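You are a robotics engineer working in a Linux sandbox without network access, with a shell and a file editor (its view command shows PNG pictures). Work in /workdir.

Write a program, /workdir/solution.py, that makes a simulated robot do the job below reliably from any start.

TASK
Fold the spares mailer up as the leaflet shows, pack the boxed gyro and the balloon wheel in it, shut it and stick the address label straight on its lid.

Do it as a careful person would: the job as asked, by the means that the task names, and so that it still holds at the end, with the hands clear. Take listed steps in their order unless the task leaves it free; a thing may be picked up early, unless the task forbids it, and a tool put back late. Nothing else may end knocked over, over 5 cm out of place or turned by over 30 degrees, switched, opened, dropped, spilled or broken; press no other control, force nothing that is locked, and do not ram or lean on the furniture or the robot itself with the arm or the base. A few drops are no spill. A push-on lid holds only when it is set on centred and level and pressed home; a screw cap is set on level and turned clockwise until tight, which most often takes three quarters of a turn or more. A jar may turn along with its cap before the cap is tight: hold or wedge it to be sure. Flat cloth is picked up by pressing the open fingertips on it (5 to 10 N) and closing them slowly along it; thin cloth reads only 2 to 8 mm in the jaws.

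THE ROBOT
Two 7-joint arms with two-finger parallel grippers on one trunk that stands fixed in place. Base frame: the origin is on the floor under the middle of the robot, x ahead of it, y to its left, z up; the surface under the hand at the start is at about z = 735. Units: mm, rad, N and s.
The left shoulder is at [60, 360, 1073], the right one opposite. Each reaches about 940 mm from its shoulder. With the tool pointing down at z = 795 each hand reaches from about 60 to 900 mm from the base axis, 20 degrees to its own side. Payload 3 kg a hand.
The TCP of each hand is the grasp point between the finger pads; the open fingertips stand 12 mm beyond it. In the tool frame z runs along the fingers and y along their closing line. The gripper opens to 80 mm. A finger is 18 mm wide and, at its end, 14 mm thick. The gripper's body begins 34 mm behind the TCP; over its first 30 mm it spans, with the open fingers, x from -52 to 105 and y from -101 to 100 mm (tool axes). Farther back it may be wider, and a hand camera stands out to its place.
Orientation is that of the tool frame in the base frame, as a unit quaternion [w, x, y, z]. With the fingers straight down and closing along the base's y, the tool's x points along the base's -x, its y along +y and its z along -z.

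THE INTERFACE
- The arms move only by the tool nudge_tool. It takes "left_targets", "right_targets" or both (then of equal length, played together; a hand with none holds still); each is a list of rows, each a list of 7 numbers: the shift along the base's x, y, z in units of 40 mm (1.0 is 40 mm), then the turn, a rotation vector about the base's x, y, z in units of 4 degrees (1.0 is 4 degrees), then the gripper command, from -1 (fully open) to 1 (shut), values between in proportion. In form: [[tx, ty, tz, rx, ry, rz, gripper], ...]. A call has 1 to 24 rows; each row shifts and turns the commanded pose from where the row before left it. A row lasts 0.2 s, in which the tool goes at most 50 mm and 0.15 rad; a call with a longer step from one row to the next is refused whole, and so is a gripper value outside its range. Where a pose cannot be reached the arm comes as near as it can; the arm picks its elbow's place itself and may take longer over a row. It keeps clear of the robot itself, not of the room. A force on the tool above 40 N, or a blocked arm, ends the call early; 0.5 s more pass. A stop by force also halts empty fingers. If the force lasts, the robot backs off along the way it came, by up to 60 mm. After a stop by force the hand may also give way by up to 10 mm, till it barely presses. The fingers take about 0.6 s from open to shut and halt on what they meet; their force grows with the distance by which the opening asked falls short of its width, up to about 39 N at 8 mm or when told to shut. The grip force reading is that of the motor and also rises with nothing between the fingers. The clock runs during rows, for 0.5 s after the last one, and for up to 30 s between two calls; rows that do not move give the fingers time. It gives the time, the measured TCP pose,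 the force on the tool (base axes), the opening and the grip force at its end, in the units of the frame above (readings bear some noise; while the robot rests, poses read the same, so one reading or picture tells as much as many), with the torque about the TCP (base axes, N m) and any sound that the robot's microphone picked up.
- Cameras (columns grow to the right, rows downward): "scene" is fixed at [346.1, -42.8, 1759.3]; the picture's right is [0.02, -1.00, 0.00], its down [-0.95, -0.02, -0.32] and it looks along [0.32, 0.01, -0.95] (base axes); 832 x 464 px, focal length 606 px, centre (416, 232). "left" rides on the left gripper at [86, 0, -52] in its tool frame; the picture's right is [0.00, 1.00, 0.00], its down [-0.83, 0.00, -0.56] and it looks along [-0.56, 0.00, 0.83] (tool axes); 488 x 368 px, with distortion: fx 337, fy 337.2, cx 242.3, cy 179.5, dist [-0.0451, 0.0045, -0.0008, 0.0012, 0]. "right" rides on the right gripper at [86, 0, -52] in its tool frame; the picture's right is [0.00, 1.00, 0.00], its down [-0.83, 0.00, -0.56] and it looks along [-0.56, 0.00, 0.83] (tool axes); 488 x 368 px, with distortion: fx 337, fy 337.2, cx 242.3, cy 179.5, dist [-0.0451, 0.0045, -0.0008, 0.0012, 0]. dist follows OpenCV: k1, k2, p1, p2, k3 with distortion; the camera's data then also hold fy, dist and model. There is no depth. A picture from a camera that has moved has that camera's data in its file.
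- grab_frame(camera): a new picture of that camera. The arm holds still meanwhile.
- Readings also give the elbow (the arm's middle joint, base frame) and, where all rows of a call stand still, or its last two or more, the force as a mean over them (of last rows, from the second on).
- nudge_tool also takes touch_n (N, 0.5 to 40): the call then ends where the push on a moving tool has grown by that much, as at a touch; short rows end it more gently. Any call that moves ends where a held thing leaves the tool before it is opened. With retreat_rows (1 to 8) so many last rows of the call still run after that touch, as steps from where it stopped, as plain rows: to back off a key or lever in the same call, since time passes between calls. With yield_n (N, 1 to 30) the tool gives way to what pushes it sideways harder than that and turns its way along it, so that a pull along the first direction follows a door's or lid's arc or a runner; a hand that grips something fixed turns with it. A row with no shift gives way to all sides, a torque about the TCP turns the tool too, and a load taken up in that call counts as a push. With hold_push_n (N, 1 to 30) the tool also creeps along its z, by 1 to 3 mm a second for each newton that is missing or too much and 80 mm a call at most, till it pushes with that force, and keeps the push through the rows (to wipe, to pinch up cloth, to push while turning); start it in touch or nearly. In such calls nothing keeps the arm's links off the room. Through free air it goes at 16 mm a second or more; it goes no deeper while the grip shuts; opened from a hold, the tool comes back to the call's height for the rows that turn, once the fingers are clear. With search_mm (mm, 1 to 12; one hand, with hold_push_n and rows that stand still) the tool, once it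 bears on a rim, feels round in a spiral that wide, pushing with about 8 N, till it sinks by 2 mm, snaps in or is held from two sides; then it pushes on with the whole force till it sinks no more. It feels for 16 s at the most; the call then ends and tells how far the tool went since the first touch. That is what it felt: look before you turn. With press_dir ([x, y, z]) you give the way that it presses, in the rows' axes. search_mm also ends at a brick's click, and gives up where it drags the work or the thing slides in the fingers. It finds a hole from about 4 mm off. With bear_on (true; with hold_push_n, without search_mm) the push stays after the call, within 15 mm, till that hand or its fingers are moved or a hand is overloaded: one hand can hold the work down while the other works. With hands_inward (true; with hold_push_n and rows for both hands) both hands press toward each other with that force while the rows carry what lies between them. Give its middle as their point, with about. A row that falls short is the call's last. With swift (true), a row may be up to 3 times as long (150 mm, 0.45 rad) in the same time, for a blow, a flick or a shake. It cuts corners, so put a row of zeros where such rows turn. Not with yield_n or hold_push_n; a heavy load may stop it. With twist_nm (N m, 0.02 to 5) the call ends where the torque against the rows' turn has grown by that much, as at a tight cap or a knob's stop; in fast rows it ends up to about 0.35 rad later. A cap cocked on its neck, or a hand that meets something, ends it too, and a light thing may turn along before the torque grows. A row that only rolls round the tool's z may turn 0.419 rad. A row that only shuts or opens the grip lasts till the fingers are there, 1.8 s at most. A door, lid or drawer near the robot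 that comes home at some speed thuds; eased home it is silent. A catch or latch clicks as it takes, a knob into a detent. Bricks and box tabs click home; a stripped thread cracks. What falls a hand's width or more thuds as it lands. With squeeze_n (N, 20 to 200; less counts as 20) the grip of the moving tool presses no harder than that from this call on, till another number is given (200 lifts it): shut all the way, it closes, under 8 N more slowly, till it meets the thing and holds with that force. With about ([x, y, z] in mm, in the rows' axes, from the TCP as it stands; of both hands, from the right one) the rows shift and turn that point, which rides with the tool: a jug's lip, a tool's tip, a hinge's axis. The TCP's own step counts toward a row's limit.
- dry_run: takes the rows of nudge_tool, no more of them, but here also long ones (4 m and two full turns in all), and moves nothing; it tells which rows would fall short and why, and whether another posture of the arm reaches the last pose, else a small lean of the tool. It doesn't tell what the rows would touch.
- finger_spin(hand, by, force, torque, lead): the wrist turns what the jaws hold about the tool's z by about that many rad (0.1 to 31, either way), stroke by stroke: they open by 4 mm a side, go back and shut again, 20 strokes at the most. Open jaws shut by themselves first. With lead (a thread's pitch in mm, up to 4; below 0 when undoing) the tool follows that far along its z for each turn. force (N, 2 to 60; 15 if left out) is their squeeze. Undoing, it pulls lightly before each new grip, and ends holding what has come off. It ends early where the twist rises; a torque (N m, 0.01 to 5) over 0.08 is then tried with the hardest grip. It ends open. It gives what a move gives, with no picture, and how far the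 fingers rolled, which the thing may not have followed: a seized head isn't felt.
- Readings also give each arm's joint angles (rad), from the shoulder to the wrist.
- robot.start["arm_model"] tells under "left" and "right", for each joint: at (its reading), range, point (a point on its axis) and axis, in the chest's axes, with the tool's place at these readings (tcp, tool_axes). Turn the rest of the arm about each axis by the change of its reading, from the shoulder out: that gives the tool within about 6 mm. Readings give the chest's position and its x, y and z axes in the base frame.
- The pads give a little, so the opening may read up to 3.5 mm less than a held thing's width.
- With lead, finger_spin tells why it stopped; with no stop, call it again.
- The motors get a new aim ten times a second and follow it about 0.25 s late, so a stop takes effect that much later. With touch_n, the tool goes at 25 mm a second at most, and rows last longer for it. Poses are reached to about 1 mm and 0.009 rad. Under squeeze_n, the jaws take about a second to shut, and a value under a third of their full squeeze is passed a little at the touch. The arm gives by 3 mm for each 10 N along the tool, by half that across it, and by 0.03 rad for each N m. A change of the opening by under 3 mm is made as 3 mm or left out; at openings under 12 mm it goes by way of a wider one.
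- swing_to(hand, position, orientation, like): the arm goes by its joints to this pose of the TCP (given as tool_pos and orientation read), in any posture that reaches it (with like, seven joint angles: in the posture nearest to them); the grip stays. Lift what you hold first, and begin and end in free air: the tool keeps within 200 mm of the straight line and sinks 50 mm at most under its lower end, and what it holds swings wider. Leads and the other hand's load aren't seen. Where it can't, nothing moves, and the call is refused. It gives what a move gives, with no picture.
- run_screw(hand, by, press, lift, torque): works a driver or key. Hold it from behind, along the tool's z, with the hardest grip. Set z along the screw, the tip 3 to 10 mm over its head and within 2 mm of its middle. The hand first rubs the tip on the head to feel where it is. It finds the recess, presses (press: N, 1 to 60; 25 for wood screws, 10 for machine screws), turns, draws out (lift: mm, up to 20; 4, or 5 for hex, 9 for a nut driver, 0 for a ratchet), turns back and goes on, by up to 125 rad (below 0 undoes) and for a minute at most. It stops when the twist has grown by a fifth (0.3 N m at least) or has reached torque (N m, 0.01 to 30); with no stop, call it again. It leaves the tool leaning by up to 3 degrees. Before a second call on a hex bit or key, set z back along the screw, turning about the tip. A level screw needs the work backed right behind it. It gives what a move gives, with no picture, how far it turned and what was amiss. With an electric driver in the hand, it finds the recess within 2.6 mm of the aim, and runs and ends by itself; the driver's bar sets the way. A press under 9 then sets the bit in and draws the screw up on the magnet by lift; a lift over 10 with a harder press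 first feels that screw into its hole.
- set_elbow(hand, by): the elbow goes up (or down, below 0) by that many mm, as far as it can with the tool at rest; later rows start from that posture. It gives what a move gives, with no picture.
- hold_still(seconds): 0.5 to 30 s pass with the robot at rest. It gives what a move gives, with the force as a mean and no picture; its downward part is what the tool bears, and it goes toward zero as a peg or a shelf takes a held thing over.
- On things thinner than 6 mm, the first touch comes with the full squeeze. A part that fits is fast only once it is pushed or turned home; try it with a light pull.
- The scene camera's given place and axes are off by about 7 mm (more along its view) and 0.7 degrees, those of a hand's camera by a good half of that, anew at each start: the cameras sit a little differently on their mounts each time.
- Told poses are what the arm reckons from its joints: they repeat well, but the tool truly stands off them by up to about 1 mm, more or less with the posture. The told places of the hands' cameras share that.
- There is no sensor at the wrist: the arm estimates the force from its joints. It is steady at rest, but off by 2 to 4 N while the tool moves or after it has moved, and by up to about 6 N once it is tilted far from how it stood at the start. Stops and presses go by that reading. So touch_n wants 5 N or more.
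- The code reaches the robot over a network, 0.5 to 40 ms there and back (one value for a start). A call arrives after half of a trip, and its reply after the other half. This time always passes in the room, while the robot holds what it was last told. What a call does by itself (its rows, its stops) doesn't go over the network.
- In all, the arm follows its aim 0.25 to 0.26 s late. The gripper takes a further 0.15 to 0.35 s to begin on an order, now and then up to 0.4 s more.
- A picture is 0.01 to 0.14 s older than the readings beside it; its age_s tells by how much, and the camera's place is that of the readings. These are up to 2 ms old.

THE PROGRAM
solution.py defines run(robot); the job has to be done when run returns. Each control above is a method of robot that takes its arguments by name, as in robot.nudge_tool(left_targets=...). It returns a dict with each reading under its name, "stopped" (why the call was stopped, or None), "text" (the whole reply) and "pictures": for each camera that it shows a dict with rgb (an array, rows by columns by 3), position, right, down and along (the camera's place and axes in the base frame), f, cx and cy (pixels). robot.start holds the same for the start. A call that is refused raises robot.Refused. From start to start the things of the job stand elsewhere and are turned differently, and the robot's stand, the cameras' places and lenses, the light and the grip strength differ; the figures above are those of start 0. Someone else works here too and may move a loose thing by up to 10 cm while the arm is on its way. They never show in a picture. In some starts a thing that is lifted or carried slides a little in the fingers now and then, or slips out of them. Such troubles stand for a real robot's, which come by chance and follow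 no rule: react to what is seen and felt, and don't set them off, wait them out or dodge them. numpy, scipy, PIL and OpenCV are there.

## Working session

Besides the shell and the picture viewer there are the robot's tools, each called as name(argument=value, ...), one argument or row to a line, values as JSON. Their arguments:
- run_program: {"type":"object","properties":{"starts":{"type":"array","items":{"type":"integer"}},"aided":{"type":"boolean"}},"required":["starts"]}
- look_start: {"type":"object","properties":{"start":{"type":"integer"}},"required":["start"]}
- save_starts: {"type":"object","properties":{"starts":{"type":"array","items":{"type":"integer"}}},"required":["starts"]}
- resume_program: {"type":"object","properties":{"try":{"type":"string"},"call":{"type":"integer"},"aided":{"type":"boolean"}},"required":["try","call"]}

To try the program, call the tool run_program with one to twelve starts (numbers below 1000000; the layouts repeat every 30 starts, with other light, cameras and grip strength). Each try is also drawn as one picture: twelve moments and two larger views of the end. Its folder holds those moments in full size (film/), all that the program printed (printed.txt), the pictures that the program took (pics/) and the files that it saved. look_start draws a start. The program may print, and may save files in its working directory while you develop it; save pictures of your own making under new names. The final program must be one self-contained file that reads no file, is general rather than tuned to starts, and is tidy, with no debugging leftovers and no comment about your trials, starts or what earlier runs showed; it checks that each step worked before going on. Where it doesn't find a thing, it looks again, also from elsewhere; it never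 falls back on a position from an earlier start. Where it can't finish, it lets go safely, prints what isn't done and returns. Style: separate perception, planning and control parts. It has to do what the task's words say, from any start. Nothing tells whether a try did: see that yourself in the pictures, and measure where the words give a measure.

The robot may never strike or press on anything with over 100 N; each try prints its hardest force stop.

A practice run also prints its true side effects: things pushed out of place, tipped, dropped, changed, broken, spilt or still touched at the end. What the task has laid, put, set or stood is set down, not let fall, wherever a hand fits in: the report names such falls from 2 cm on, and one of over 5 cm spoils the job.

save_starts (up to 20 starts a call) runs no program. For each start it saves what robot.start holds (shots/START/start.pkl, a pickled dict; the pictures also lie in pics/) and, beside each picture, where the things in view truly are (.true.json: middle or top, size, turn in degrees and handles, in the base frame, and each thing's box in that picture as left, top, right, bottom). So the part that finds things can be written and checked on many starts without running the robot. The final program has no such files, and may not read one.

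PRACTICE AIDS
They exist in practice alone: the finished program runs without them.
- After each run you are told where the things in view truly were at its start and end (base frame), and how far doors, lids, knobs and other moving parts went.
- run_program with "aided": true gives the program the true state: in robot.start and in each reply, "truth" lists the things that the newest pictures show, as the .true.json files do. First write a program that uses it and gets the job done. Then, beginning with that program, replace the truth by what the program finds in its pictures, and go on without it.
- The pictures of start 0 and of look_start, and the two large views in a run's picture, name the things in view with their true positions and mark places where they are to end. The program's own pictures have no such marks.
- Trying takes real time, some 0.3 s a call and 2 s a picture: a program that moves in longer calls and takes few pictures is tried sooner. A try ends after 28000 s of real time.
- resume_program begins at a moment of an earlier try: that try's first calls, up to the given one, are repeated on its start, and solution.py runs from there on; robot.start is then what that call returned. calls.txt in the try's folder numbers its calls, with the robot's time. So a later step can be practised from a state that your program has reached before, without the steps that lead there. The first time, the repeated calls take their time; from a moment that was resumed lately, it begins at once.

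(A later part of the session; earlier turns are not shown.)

```bash
cd /workdir; ls; wc -l src/*.py; cat src/a_base.py
```

```text
__pycache__
build.py
dev
mk.sh
pics
runs
shots
solution.py
src
start0
tmp
tools_mont.py
  197 src/a_base.py
  258 src/b_percep.py
  205 src/d_control.py
  514 src/e_plan.py
  409 src/f_job.py
 1583 total
"""Fold the spares mailer, pack the gyro and the wheel, shut it and stick the label on.

Parts: geometry (what the things look like), perception (where they are), control (how the
arms move), planning (where the hands go) and the job (the steps and their checks).
Lengths are in mm and angles in degrees. A mailer's frame has u ahead, v to the left and z up
from the middle of its base panel.
"""
import math
import re
from typing import NamedTuple

import cv2
import numpy as np
from scipy.optimize import least_squares
from scipy.spatial.transform import Rotation, Slerp

HANDS = ("left", "right")
SIDE = {"left": 1, "right": -1}
OTHER = {"left": "right", "right": "left"}


class Trouble(Exception):
    """A step did not work."""


# ------------------------------------------------------------------ geometry

BOARD_Z = 747.0
CARD = 3.0
CARD_Z = BOARD_Z + CARD / 2
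HALF_BASE = 56.5
WALL = 57.5
LID = 110.0
LABEL_Z = 822.0 - CARD_Z


def sin(degrees):
    return math.sin(math.radians(degrees))


def cos(degrees):
    return math.cos(math.radians(degrees))


def rot_x(degrees):
    c, s = cos(degrees), sin(degrees)
    return np.array([[1, 0, 0], [0, c, -s], [0, s, c]])


def rot_y(degrees):
    c, s = cos(degrees), sin(degrees)
    return np.array([[c, 0, s], [0, 1, 0], [-s, 0, c]])


def rot_z(degrees):
    c, s = cos(degrees), sin(degrees)
    return np.array([[c, -s, 0], [s, c, 0], [0, 0, 1]])


class Frame:
    """An origin and axes in the base frame."""

    def __init__(self, origin, axes):
        self.origin = np.asarray(origin, float)
        self.axes = axes

    @classmethod
    def on_board(cls, x, y, yaw=0.0, z=0.0):
        return cls((x, y, CARD_Z + z), rot_z(yaw))

    @classmethod
    def of(cls, state):
        return cls.on_board(state["x"], state["y"], state["yaw"], state.get("z", 0.0))

    def state(self):
        return {"x": self.origin[0], "y": self.origin[1],
                "yaw": math.degrees(math.atan2(self.axes[1, 0], self.axes[0, 0]))}

    def point(self, local):
        return self.origin + np.asarray(local, float) @ self.axes.T

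    def local(self, point):
        return (np.asarray(point, float) - self.origin) @ self.axes

    def moved(self, offset, turn=np.eye(3)):
        return Frame(self.point(offset), self.axes @ turn)

    def hinged(self, pivot, turn):
        return self.moved(pivot - turn @ pivot, turn)


class Slab:
    """A convex outline with a thickness, and points spread along its edges."""

    def __init__(self, outline, low, high, spacing=5.0, blind=()):
        corners = np.array(outline, float)
        if cv2.contourArea(corners.astype(np.float32), True) < 0:
            corners = corners[::-1]
        self.corners, self.high = corners, high
        normals, offsets, points, tangents = [(0, 0, 1), (0, 0, -1)], [high, -low], [], []
        for a, b in zip(corners, np.roll(corners, -1, 0)):
            length = np.linalg.norm(b - a)
            along = (b - a) / length
            normals.append((along[1], -along[0], 0))
            offsets.append(along[1] * a[0] - along[0] * a[1])
            count = max(1, round(length / spacing))
            for k in range(count):
                u, v = a + (b - a) * (k + 0.5) / count
                if not any(u0 < abs(u) < u1 and v0 < abs(v) < v1 for u0, u1, v0, v1 in blind):
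                    points += [(u, v, low), (u, v, high)]
                    tangents += [(*along, 0)] * 2
            if high - low > 2 * spacing:
                heights = np.arange(low + spacing / 2, high, spacing)
                points += [(*a, z) for z in heights]
                tangents += [(0, 0, 1)] * len(heights)
        self.normals, self.offsets = np.array(normals, float), np.array(offsets, float)
        self.points, self.tangents = np.array(points, float), np.array(tangents, float)

    def crossed(self, eye, rays, length=np.inf):
        """Which rays from the eye (all in the slab's own frame) meet it within so many times their length."""
        slope = rays @ self.normals.T
        reach = (self.offsets - self.normals @ eye) / np.where(np.abs(slope) < 1e-12, 1e-12, slope)
        enter = np.where(slope < 0, reach, 0).max(1)
        return enter < np.where(slope >= 0, reach, length).min(1, initial=length)


class Solid:
    """A rigid thing on the board: one slab, placed by x, y and yaw."""

    def __init__(self, name, outline, low, high, colour, turns, spacing=4.0):
        self.name, self.colour, self.turns = name, colour, turns
        self.slabs = {"body": Slab(outline, low, high, spacing)}

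    def frames(self, state):
        return {"body": Frame.of(state)}


class Mailer:
    """The die-cut blank: panels that turn about their creases by the angles of a state."""

    name, colour, turns = "mailer", "card", range(-45, 46, 3)

    def __init__(self):
        def both(half):
            return half + [(u, -v) for u, v in half[::-1]]

        outlines = {
            "base": both([(-56.5, 98), (56.5, 98)]),
            "front": both([(-56.5, 95), (-114, 95)]),
            "back": both([(56.5, 95), (114, 95)]),
            "lid": both([(114, 88), (225, 88)]),
            "tuck": both([(224, 83), (260, 83), (272, 77), (278, 62)]),
        }
        self.creases = {"front": ("base", "u", -56.5), "back": ("base", "u", 56.5),
                        "lid": ("back", "u", 114), "tuck": ("lid", "u", 224)}
        ear = [(59.5, 95), (59.5, 145), (63, 148.6), (96.5, 148.6), (110.4, 124.6), (112.4, 95)]
        wing = [(118, 87), (121, 100.5), (131, 113), (146, 125.6), (164.5, 136.5), (200.3, 136.5), (218.7, 87)]
        flaps = {
            "front ear": ("front", 95, [(-u, v) for u, v in ear]),
            "back ear": ("back", 95, ear),
            "outer": ("base", 98, [(-58, 98), (58, 98), (58, 158), (-58, 158)]),
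            "top": ("{} outer", 156.5, [(-54, 156.5), (54, 156.5), (54, 163.5), (-54, 163.5)]),
            "inner": ("{} top", 163.5, [(-54, 163.5), (54, 163.5), (50.7, 220.4), (-50.7, 220.4)]),
            "wing": ("lid", 87, wing),
        }
        for hand, side in SIDE.items():
            for name, (parent, v_crease, outline) in flaps.items():
                outlines[f"{hand} {name}"] = [(u, side * v) for u, v in outline]
                self.creases[f"{hand} {name}"] = (parent.format(hand), "v", side * v_crease)
        notch_and_tabs = [(105, 120, -1, 14), (15, 45, 215, 225)]
        self.slabs = {name: Slab(outline, -CARD / 2, CARD / 2, blind=notch_and_tabs)
                      for name, outline in outlines.items()}

    def frames(self, state):
        frames = {"base": Frame.of(state)}
        for name, (parent, across, at) in self.creases.items():
            angle = math.copysign(1, at) * state.get(name, 0.0)
            if across == "u":
                frames[name] = frames[parent].hinged(np.array([at, 0, 0]), rot_y(-angle))
            else:
                frames[name] = frames[parent].hinged(np.array([0, at, 0]), rot_x(angle))
        return frames


def rectangle(length, width):
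    return [(a * length / 2, b * width / 2) for a, b in ((1, 1), (-1, 1), (-1, -1), (1, -1))]


def circle(radius):
    return [(radius * cos(a), radius * sin(a)) for a in range(0, 360, 15)]


MAILER = Mailer()
BOARD = Solid("board", rectangle(394, 894), -1.6, -1.5, "dark", range(-8, 9, 2), 12.0)
GYRO = Solid("boxed gyro", rectangle(45, 75), -1.5, 15.5, "blue", range(-90, 90, 10))
WHEEL = Solid("balloon wheel", circle(12.5), 14.9, 15.0, "yellow", [0])
LABEL = Solid("address label", rectangle(90, 66), -0.1, 0.0, "white", range(-30, 31, 5))
```

```bash
cd /workdir; cat src/b_percep.py
```

```text
# ---------------------------------------------------------------- perception

class View:
    """One picture with its camera.

    The camera's mount corrects its told place: a shift and a turn in its own axes, then a shift
    and a tilt of its arm in the base's x and y.
    """

    def __init__(self, name, shot, mounts):
        self.name, self.mounts = name, mounts
        self.eye = np.array(shot["position"], float)
        told = np.column_stack([shot["right"], shot["down"], shot["along"]])
        self.axes = Rotation.from_matrix(told).as_matrix()
        self.focal = np.array([shot["f"], shot.get("fy", shot["f"])], float)
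        self.centre = np.array([shot["cx"], shot["cy"]], float)
        self.dist = np.zeros(5) if shot.get("dist") is None else np.array(shot["dist"], float)
        rgb = np.asarray(shot["rgb"], np.float32)
        self.height, self.width = rgb.shape[:2]
        self.grey = rgb @ np.float32([0.3, 0.59, 0.11])
        red, green, blue = np.log(cv2.GaussianBlur(rgb, (0, 0), 0.7) + 6).transpose(2, 0, 1)
        warm, bright = red - blue - 0.3, 0.6 * (green - math.log(120))
        self.tints = {"card": warm, "dark": -warm, "blue": -warm - 0.75, "white": bright,
                      "yellow": warm + bright}

    def frame(self):
        mount = self.mounts[self.name]
        turn = rot_x(mount[3]) @ rot_y(mount[4]) @ rot_z(mount[5])
        arm = Frame(self.eye + [mount[6], mount[7], 0], rot_x(mount[8]) @ rot_y(mount[9]) @ self.axes)
        return arm.moved(mount[:3], turn)

    def pixels(self, local):
        """Pixels of points given in the camera's own frame."""
        depth = np.maximum(local[..., 2], 1e-3)
        x, y = local[..., 0] / depth, local[..., 1] / depth
        k1, k2, p1, p2, k3 = self.dist
        r2 = np.minimum(x * x + y * y, 2.5)
        gain = 1 + r2 * (k1 + r2 * (k2 + r2 * k3))
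        bent = np.stack([x * gain + 2 * p1 * x * y + p2 * (r2 + 2 * x * x),
                         y * gain + p1 * (r2 + 2 * y * y) + 2 * p2 * x * y], -1)
        return np.clip(self.centre + self.focal * bent, -1e4, 1e4)

    def project(self, points):
        return self.pixels(self.frame().local(points))

    def shows(self, pixels, margin=5):
        """Which pixels lie in the picture and, for a hand's camera, above its own fingers."""
        bottom = self.height - margin if self.name == "scene" else 0.75 * self.height
        x, y = pixels[..., 0], pixels[..., 1]
        return (x > margin) & (x < self.width - margin) & (y > margin) & (y < bottom)

    @staticmethod
    def sample(image, pixels):
        grid = np.asarray(pixels, np.float32)
        return cv2.remap(image, grid[..., 0], grid[..., 1], cv2.INTER_LINEAR,
                         borderMode=cv2.BORDER_REPLICATE)


class Outline:
    """The points of a shape's edges that stand against the background in one view."""

    def __init__(self, shape, state, view):
        self.view = view
        frames, camera = shape.frames(state), view.frame()
        self.names = np.concatenate([[name] * len(slab.points) for name, slab in shape.slabs.items()])
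        self.local = np.vstack([slab.points for slab in shape.slabs.values()])
        points = camera.local(self.points(frames))
        tangents = np.vstack([slab.tangents @ frames[name].axes.T
                              for name, slab in shape.slabs.items()]) @ camera.axes
        rays = points / np.linalg.norm(points, axis=1)[:, None]
        across = np.cross(rays, tangents)
        size = np.linalg.norm(across, axis=1)
        across /= np.maximum(size, 1e-9)[:, None] * view.focal[0]

        def covered(offset):
            probes = (rays + offset * across) @ camera.axes.T
            return np.any([slab.crossed(frames[name].local(camera.origin), probes @ frames[name].axes)
                           for name, slab in shape.slabs.items()], 0)

        one, other = covered(0.05), covered(-0.05)
        across[one] *= -1
        pixels = view.pixels(points)
        keep = (one != other) & ~covered(2.5) & ~covered(5) & covered(-2.5)
        keep &= (size > 0.3) & (points[:, 2] > 40) & view.shows(pixels)
        along = (view.pixels(points + 0.1 * tangents) - pixels)[keep]
        normals = along[:, ::-1] * [1, -1] / np.linalg.norm(along, axis=1)[:, None]
        outward = (view.pixels(rays + across) - pixels)[keep]
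        self.normals = normals * np.sign((normals * outward).sum(1))[:, None]
        self.names, self.local, self.pixels = self.names[keep], self.local[keep], pixels[keep]
        self.scale = view.focal[0] / points[keep, 2]

    def points(self, frames):
        points = np.zeros_like(self.local)
        for name, frame in frames.items():
            own = self.names == name
            points[own] = frame.point(self.local[own])
        return points

    def measure(self, colour, reach):
        """How many pixels outward the true edge lies from each point; nan where none is seen."""
        if not len(self.pixels):
            return np.zeros(0)
        limit = np.clip(reach * self.scale, 2.5, 45)[:, None]
        steps = np.arange(-math.ceil(limit.max()) - 5, math.ceil(limit.max()) + 5.1, 0.5)
        line = self.pixels[:, None] + self.normals[:, None] * steps[:, None]
        beside = self.normals[:, None, ::-1] * [1, -1]
        tint, grey = (np.mean([self.view.sample(image, line + k * beside) for k in (-1, 0, 1)], 0)
                      for image in (self.view.tints[colour], self.view.grey))
        drop = np.mean([np.roll(tint, k, 1) - np.roll(tint, -k, 1) for k in (2, 4, 6)], 0)
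        peak = (drop >= np.roll(drop, 1, 1)) & (drop >= np.roll(drop, -1, 1))
        valid = peak & (drop > 0.22) & (np.abs(steps) <= limit) & self.view.shows(line)
        best = np.argmax(valid * np.minimum(drop, 0.45) * np.exp(-(steps / limit) ** 2), 1)
        near = np.abs(steps - steps[best][:, None]) <= 2
        slope = np.roll(grey, 1, 1) - np.roll(grey, -1, 1)
        slope *= np.sign((slope * near).sum(1))[:, None]
        sharp = (slope * near).max(1) > 5
        weight = np.where(sharp[:, None], slope, drop) * near
        weight = np.maximum(weight - 0.4 * weight.max(1)[:, None], 0)
        offset = (weight * steps).sum(1) / np.maximum(weight.sum(1), 1e-9)
        return np.where(valid.any(1), offset, np.nan)


class Fit:
    """A shape's state that lays its outline best onto the edges in some views.

    spread names what may change and by about how much; reach is how far off the edges may be;
    cameras names those whose mounts are calibrated along with it.
    """

    EDGE_PIXELS = 1.0
    MOUNT_SPREAD = np.array([5.0, 5.0, 6.0, 0.5, 0.5, 0.5, 0.4, 0.4, 0.15, 0.15])

    def __init__(self, shape, guess, spread, views, reach=12.0, cameras=()):
        self.shape, self.state, self.views = shape, dict(guess), views
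        self.free, self.cameras = list(spread), cameras
        sigma = np.concatenate([list(spread.values())] + [self.MOUNT_SPREAD] * len(cameras))
        first = self._values()
        for span in [max(2.5, reach * 0.7 ** k) for k in range(int(3 * math.log(reach)) + 2)]:
            outlines = [Outline(shape, self.state, view) for view in views]
            offsets = np.concatenate([o.measure(shape.colour, span) for o in outlines])
            scale = np.concatenate([np.maximum(0.7, 0.3 * span * o.scale) for o in outlines])
            seen = np.isfinite(offsets)
            slopes, values = self._slopes(outlines)[seen], self._values()
            step = np.zeros(len(values))
            for _ in range(6):
                weight = 1 / (1 + ((offsets[seen] - slopes @ step) / scale[seen]) ** 2) ** 2
                weighted = slopes.T * weight / (scale[seen] / 0.7 * self.EDGE_PIXELS) ** 2
                information = weighted @ slopes + np.diag(sigma ** -2.0)
                step = np.linalg.solve(information, weighted @ offsets[seen] + (first - values) / sigma ** 2)
            self._assign(values + step)
        self.error = dict(zip(self.free, np.sqrt(np.diag(np.linalg.inv(information)))))
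        self.outlines = [Outline(shape, self.state, view) for view in views]
        self.offsets = np.concatenate([o.measure(shape.colour, 2.5) for o in self.outlines])
        self.names = np.concatenate([o.names for o in self.outlines])
        self.matched = np.abs(np.nan_to_num(self.offsets, nan=9.0)) < 1.5

    def support(self, *panels):
        """The share of the outline (of these panels) that the pictures bear out."""
        own = np.isin(self.names, panels) if panels else np.ones(len(self.names), bool)
        return self.matched[own].sum() / max(own.sum(), 8)

    def _values(self):
        mounts = [self.views[0].mounts[name] for name in self.cameras]
        return np.concatenate([[self.state.get(key, 0.0) for key in self.free]] + mounts)

    def _assign(self, values):
        self.state.update(zip(self.free, values))
        for name, mount in zip(self.cameras, values[len(self.free):].reshape(-1, len(self.MOUNT_SPREAD))):
            self.views[0].mounts[name] = mount.copy()

    def _slopes(self, outlines):
        values, columns = self._values(), []
        for change in 0.01 * np.eye(len(values)):
            self._assign(values + change)
            frames = self.shape.frames(self.state)
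            columns.append(np.concatenate([((o.view.project(o.points(frames)) - o.pixels) * o.normals).sum(1)
                                           for o in outlines]) / 0.01)
        self._assign(values)
        return np.array(columns).T


def edge_contrast(state, panel, views):
    """How clearly the pictures show the edges of one of the mailer's panels where this state puts them."""
    frames, slab = MAILER.frames(state), MAILER.slabs[panel]
    points, tangents = frames[panel].point(slab.points), slab.tangents @ frames[panel].axes.T
    contrasts = []
    for view in views:
        eye, pixels = view.frame().origin, view.project(points)
        seen = view.shows(pixels, 8)
        for name, other in MAILER.slabs.items():
            start, rays = frames[name].local(eye), (points - eye) @ frames[name].axes
            seen &= ~other.crossed(start, rays, 0.97)
        along = view.project(points + tangents) - pixels
        normals = along[:, ::-1] * [1, -1] / np.maximum(np.linalg.norm(along, axis=1), 1e-6)[:, None]
        line = pixels[:, None] + normals[:, None] * np.arange(-2.0, 2.1)[:, None]
        contrasts += list(np.ptp(np.log(view.sample(view.grey, line) + 10), axis=1)[seen])
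    return np.minimum(contrasts, 0.3).sum() / (len(contrasts) + 8)


def flap_angle(state, flap, views):
    return max(range(-32, 121, 4), key=lambda angle: edge_contrast({**state, flap: angle}, flap, views))


def stands_upright(state, wall, views):
    fit = Fit(MAILER, state, {"x": 2, "y": 2, "yaw": 1, wall: 20}, views, 20)
    return fit.state[wall] > 80 and fit.support(wall) > 0.3


def search(shape, views, area, z=0.0):
    """The state in which a flat-lying shape best matches its colour's patches, and how well (0 to 1).

    area gives the least and the greatest x and y to try; z is how far above the board it lies.
    """
    corners = np.vstack([slab.corners for slab in shape.slabs.values()])
    radius = np.linalg.norm(corners, axis=1).max()
    cell = 2.0 if radius < 100 else 4.0
    half = math.ceil(radius / cell) + 8
    xs, ys = (np.arange(low - half * cell, high + half * cell, cell) for low, high in area)
    top = CARD_Z + z + max(slab.high for slab in shape.slabs.values())
    grid = np.stack(np.broadcast_arrays(xs[:, None], ys[None], top), -1)
    evidence, count = 0, 0
    for view in views:
        pixels = view.project(grid)
        shown = view.shows(pixels)
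        evidence = evidence + shown * np.clip(view.sample(view.tints[shape.colour], pixels) / 0.2, -1, 1)
        count = count + shown
    evidence = np.float32(evidence / np.maximum(count, 1))
    best, state = -1.0, None
    for yaw in shape.turns:
        mask = np.zeros((2 * half + 1,) * 2, np.float32)
        for slab in shape.slabs.values():
            cells = (slab.corners @ rot_z(yaw)[:2, :2].T / cell + half)[:, ::-1]
            cv2.fillConvexPoly(mask, np.round(8 * cells).astype(np.int32), 1.0, shift=3)
        template = mask - cv2.GaussianBlur(mask, (0, 0), 4)
        scores = cv2.matchTemplate(evidence, template, cv2.TM_CCORR) / np.abs(template).sum()
        _, score, _, (column, row) = cv2.minMaxLoc(scores)
        if score > best:
            best, state = score, {"x": xs[row + half], "y": ys[column + half], "z": z, "yaw": float(yaw)}
    return state, best


def find(shape, views, area, z=0.0):
    """The state of a thing that lies somewhere in the area, or None if the views don't show it."""
    state, score = search(shape, views, area, z)
    if score < (0.25 if shape in (MAILER, BOARD) else 0.45):
        return None
    fit = Fit(shape, state, {"x": 20, "y": 20, "yaw": 5 if len(shape.turns) > 1 else 0.1}, views, 8)
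    return fit.state if fit.support() > 0.45 else None


def around(state, radius):
    return [(state[axis] - radius, state[axis] + radius) for axis in "xy"]


def apart(one, other):
    return math.hypot(one["x"] - other["x"], one["y"] - other["y"])
```

```bash
cd /workdir; cat src/d_control.py
```

```text
# ------------------------------------------------------------------- control

class Slipped(Trouble):
    """What a hand carried has left its fingers."""


class Pose(NamedTuple):
    position: np.ndarray
    axes: np.ndarray
    opening: float


class Leg:
    """Poses to pass in one motion, by at most step mm and turn degrees in a row of 0.2 s."""

    def __init__(self, *poses, step=45.0, turn=8.0):
        self.poses, self.step, self.turn = poses, step, turn

    def rows_between(self, a, b):
        turn = math.degrees(Rotation.from_matrix(b.axes @ a.axes.T).magnitude())
        shift = np.linalg.norm(b.position - a.position)
        return max(1, math.ceil(shift / self.step), math.ceil(turn / self.turn))


GENTLE = 1.7
STIFFNESS = 3.0


def between(a, b, count):
    turning = Slerp([0, 1], Rotation.from_matrix([a.axes, b.axes]))
    return [Pose(a.position + (b.position - a.position) * share, turning(share).as_matrix(), b.opening)
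            for share in np.arange(1, count + 1) / count]


class Linkage:
    """One arm's joints. Its swivel is how far the elbow is turned outward from straight up."""

    def __init__(self, start, hand):
        self.model, self.side = start["arm_model"][hand], SIDE[hand]
        self.chest = Frame(start["chest position"], np.array(start["chest axes"]).T)

    def forward(self, joints):
        """The tool's frame, the swivel and the elbow's place at these joint angles."""
        model, link, points = self.model, self.chest, []
        for point, axis, change in zip(np.array(model["point"]), np.array(model["axis"]),
                                       np.subtract(joints, model["at"])):
            points.append(link.point(point))
            link = link.hinged(point, Rotation.from_rotvec(axis * change).as_matrix())
        to_elbow, to_wrist = points[3] - points[1], points[5] - points[1]
        to_wrist /= np.linalg.norm(to_wrist)
        left = np.cross((0, 0, 1), to_wrist)
        swivel = math.atan2(self.side * to_elbow @ left, to_elbow @ np.cross(to_wrist, left))
        return link.moved(model["tcp"], np.array(model["tool_axes"]).T), math.degrees(swivel), points[3]

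    def posture(self, pose, swivel):
        """The joint angles that reach a pose with this swivel."""
        def errors(joints):
            tool, reached, _ = self.forward(joints)
            return [*(tool.origin - pose.position) / 300, math.radians(reached - swivel),
                    *Rotation.from_matrix(tool.axes @ pose.axes.T).as_rotvec()]

        low, high = np.array(self.model["range"]).T
        low[[1, 5]] = 0
        seeds = [(-swivel / 80, 0.7, swivel / 50, 2.1, -swivel / 50, 0.8, roll) for roll in (1.0, -0.5, -2.0)]
        return min((least_squares(errors, seed, bounds=(low, high), max_nfev=40) for seed in seeds),
                   key=lambda result: result.cost).x


class Arms:
    """Moves the hands through poses and keeps track of where each one is told to be."""

    ROWS_IN_A_CALL = 24

    def __init__(self, robot):
        self.robot, self.reading = robot, robot.start
        self.aim = {hand: self.reached(hand) for hand in HANDS}
        self.linkages = {hand: Linkage(robot.start, hand) for hand in HANDS}

    def reached(self, hand):
        w, x, y, z = self.reading[f"{hand}_orientation"]
        return Pose(np.array(self.reading[f"{hand}_tool_pos"], float),
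                    Rotation.from_quat([x, y, z, w]).as_matrix(), self.width(hand))

    def width(self, hand):
        return float(self.reading[f"{hand}_gripper_width"])

    def force(self, hand):
        return float(np.linalg.norm(self.reading[f"{hand}_wrist_force"]))

    def swivel(self, hand):
        return self.linkages[hand].forward(self.reading[f"{hand}_joint angles"])[1]

    def wait(self, seconds):
        self._call(self.robot.hold_still, seconds=seconds)

    def shoot(self, camera):
        return self.robot.grab_frame(camera=camera)["pictures"][camera]

    def move(self, hand, *legs, **options):
        for leg in legs:
            self.move_both({hand: leg}, **options)

    def move_both(self, legs, carrying=False, **options):
        """Run one leg for each hand named; they pass their poses at the same moments."""
        paths = {hand: [self.aim[hand]] for hand in legs}
        for poses in zip(*(leg.poses for leg in legs.values())):
            targets = dict(zip(legs, poses))
            count = max(legs[hand].rows_between(paths[hand][-1], targets[hand]) for hand in legs)
            for hand, path in paths.items():
                path += between(path[-1], targets[hand], count)
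        self._play({hand: path[1:] for hand, path in paths.items()}, carrying, options)

    def grip(self, hand, opening, **options):
        self.move(hand, Leg(self.aim[hand]._replace(opening=opening)), **options)

    def lift(self, hand, height):
        pose = self.aim[hand]
        self.move(hand, Leg(pose._replace(position=np.maximum(pose.position, (-np.inf, -np.inf, height))), step=20))

    def turn_elbow(self, hand, swivel):
        """With the tool at rest, raise or lower an elbow that is already turned outward."""
        linkage = self.linkages[hand]
        _, now, elbow = linkage.forward(self.reading[f"{hand}_joint angles"])
        _, _, wanted = linkage.forward(linkage.posture(self.aim[hand], swivel))
        if now > 5 and abs(swivel - now) > 6:
            self._call(self.robot.set_elbow, hand=hand, by=float(wanted[2] - elbow[2]))
            self._settle(hand)

    def bear_down(self, hand, force):
        """Lower or ease a hand that rests on the work until it presses with about this force."""
        for _ in range(3):
            missing = force - self.reading[f"{hand}_wrist_force"][2]
            if abs(missing) < 3:
                return
            pose, sink = self.aim[hand], np.clip(missing / STIFFNESS, -6, 3)
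            self.move(hand, Leg(pose._replace(position=pose.position - (0, 0, sink)), step=GENTLE))

    def swing(self, hand, pose, swivel):
        """Go to a pose in free air by the joints."""
        posture = self.linkages[hand].posture(pose, swivel).tolist()
        x, y, z, w = Rotation.from_matrix(pose.axes).as_quat().tolist()
        self._call(self.robot.swing_to, hand=hand, position=pose.position.tolist(),
                   orientation=[w, x, y, z], like=posture)
        self._settle(hand)

    def _settle(self, hand):
        self._take_over(hand)
        if self.reading["stopped"]:
            raise Trouble(f"the {hand} arm {self.reading['stopped'].split(';')[0]}")

    def _call(self, control, **arguments):
        try:
            self.reading = control(**arguments)
        except self.robot.Refused as refusal:
            raise Trouble(f"a move was refused: {refusal}") from refusal

    def _take_over(self, hand):
        self.aim[hand] = self.reached(hand)._replace(opening=self.aim[hand].opening)

    def _rows(self, hand, poses):
        rows = []
        for a, b in zip([self.aim[hand]] + poses, poses):
            turn = np.degrees(Rotation.from_matrix(b.axes @ a.axes.T).as_rotvec())
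            rows.append([*((b.position - a.position) / 40).tolist(), *(turn / 4).tolist(),
                         float(np.clip(1 - b.opening / 40, -1, 1))])
        return rows

    def _play(self, paths, carrying, options):
        done, total = 0, len(next(iter(paths.values())))
        while done < total:
            part = {hand: path[done:done + self.ROWS_IN_A_CALL] for hand, path in paths.items()}
            rows = {f"{hand}_targets": self._rows(hand, poses) for hand, poses in part.items()}
            self._call(self.robot.nudge_tool, **rows, **options)
            self.aim.update({hand: poses[-1] for hand, poses in part.items()})
            why = self.reading["stopped"]
            if not why:
                self._check_arrival(paths)
                done += self.ROWS_IN_A_CALL
                continue
            resting = {hand: self.aim[hand] for hand in HANDS if hand not in paths}
            for hand in HANDS:
                self._take_over(hand)
            self._resume_holding(resting)
            if "left the tool" not in why:
                if "touch_n" in options and "blocked" not in why:
                    return
                raise Trouble(why.split(";")[0])
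            if carrying:
                raise Slipped("it slipped out of the fingers")
            row = re.search(r"row (\d+)", why)
            done = min(done + (max(1, int(row.group(1)) - 1) if row else self.ROWS_IN_A_CALL), total - 1)

    def _resume_holding(self, resting):
        """A stop relaxes both arms, so a hand that was holding the work down has to press again."""
        for hand, pose in resting.items():
            if np.linalg.norm(pose.position - self.aim[hand].position) > 1.5:
                self.move(hand, Leg(pose, step=GENTLE))

    def _check_arrival(self, hands):
        for hand in hands:
            if np.linalg.norm(self.reached(hand).position - self.aim[hand].position) > 22:
                self._take_over(hand)
                raise Trouble(f"the {hand} hand fell short of its pose")
```

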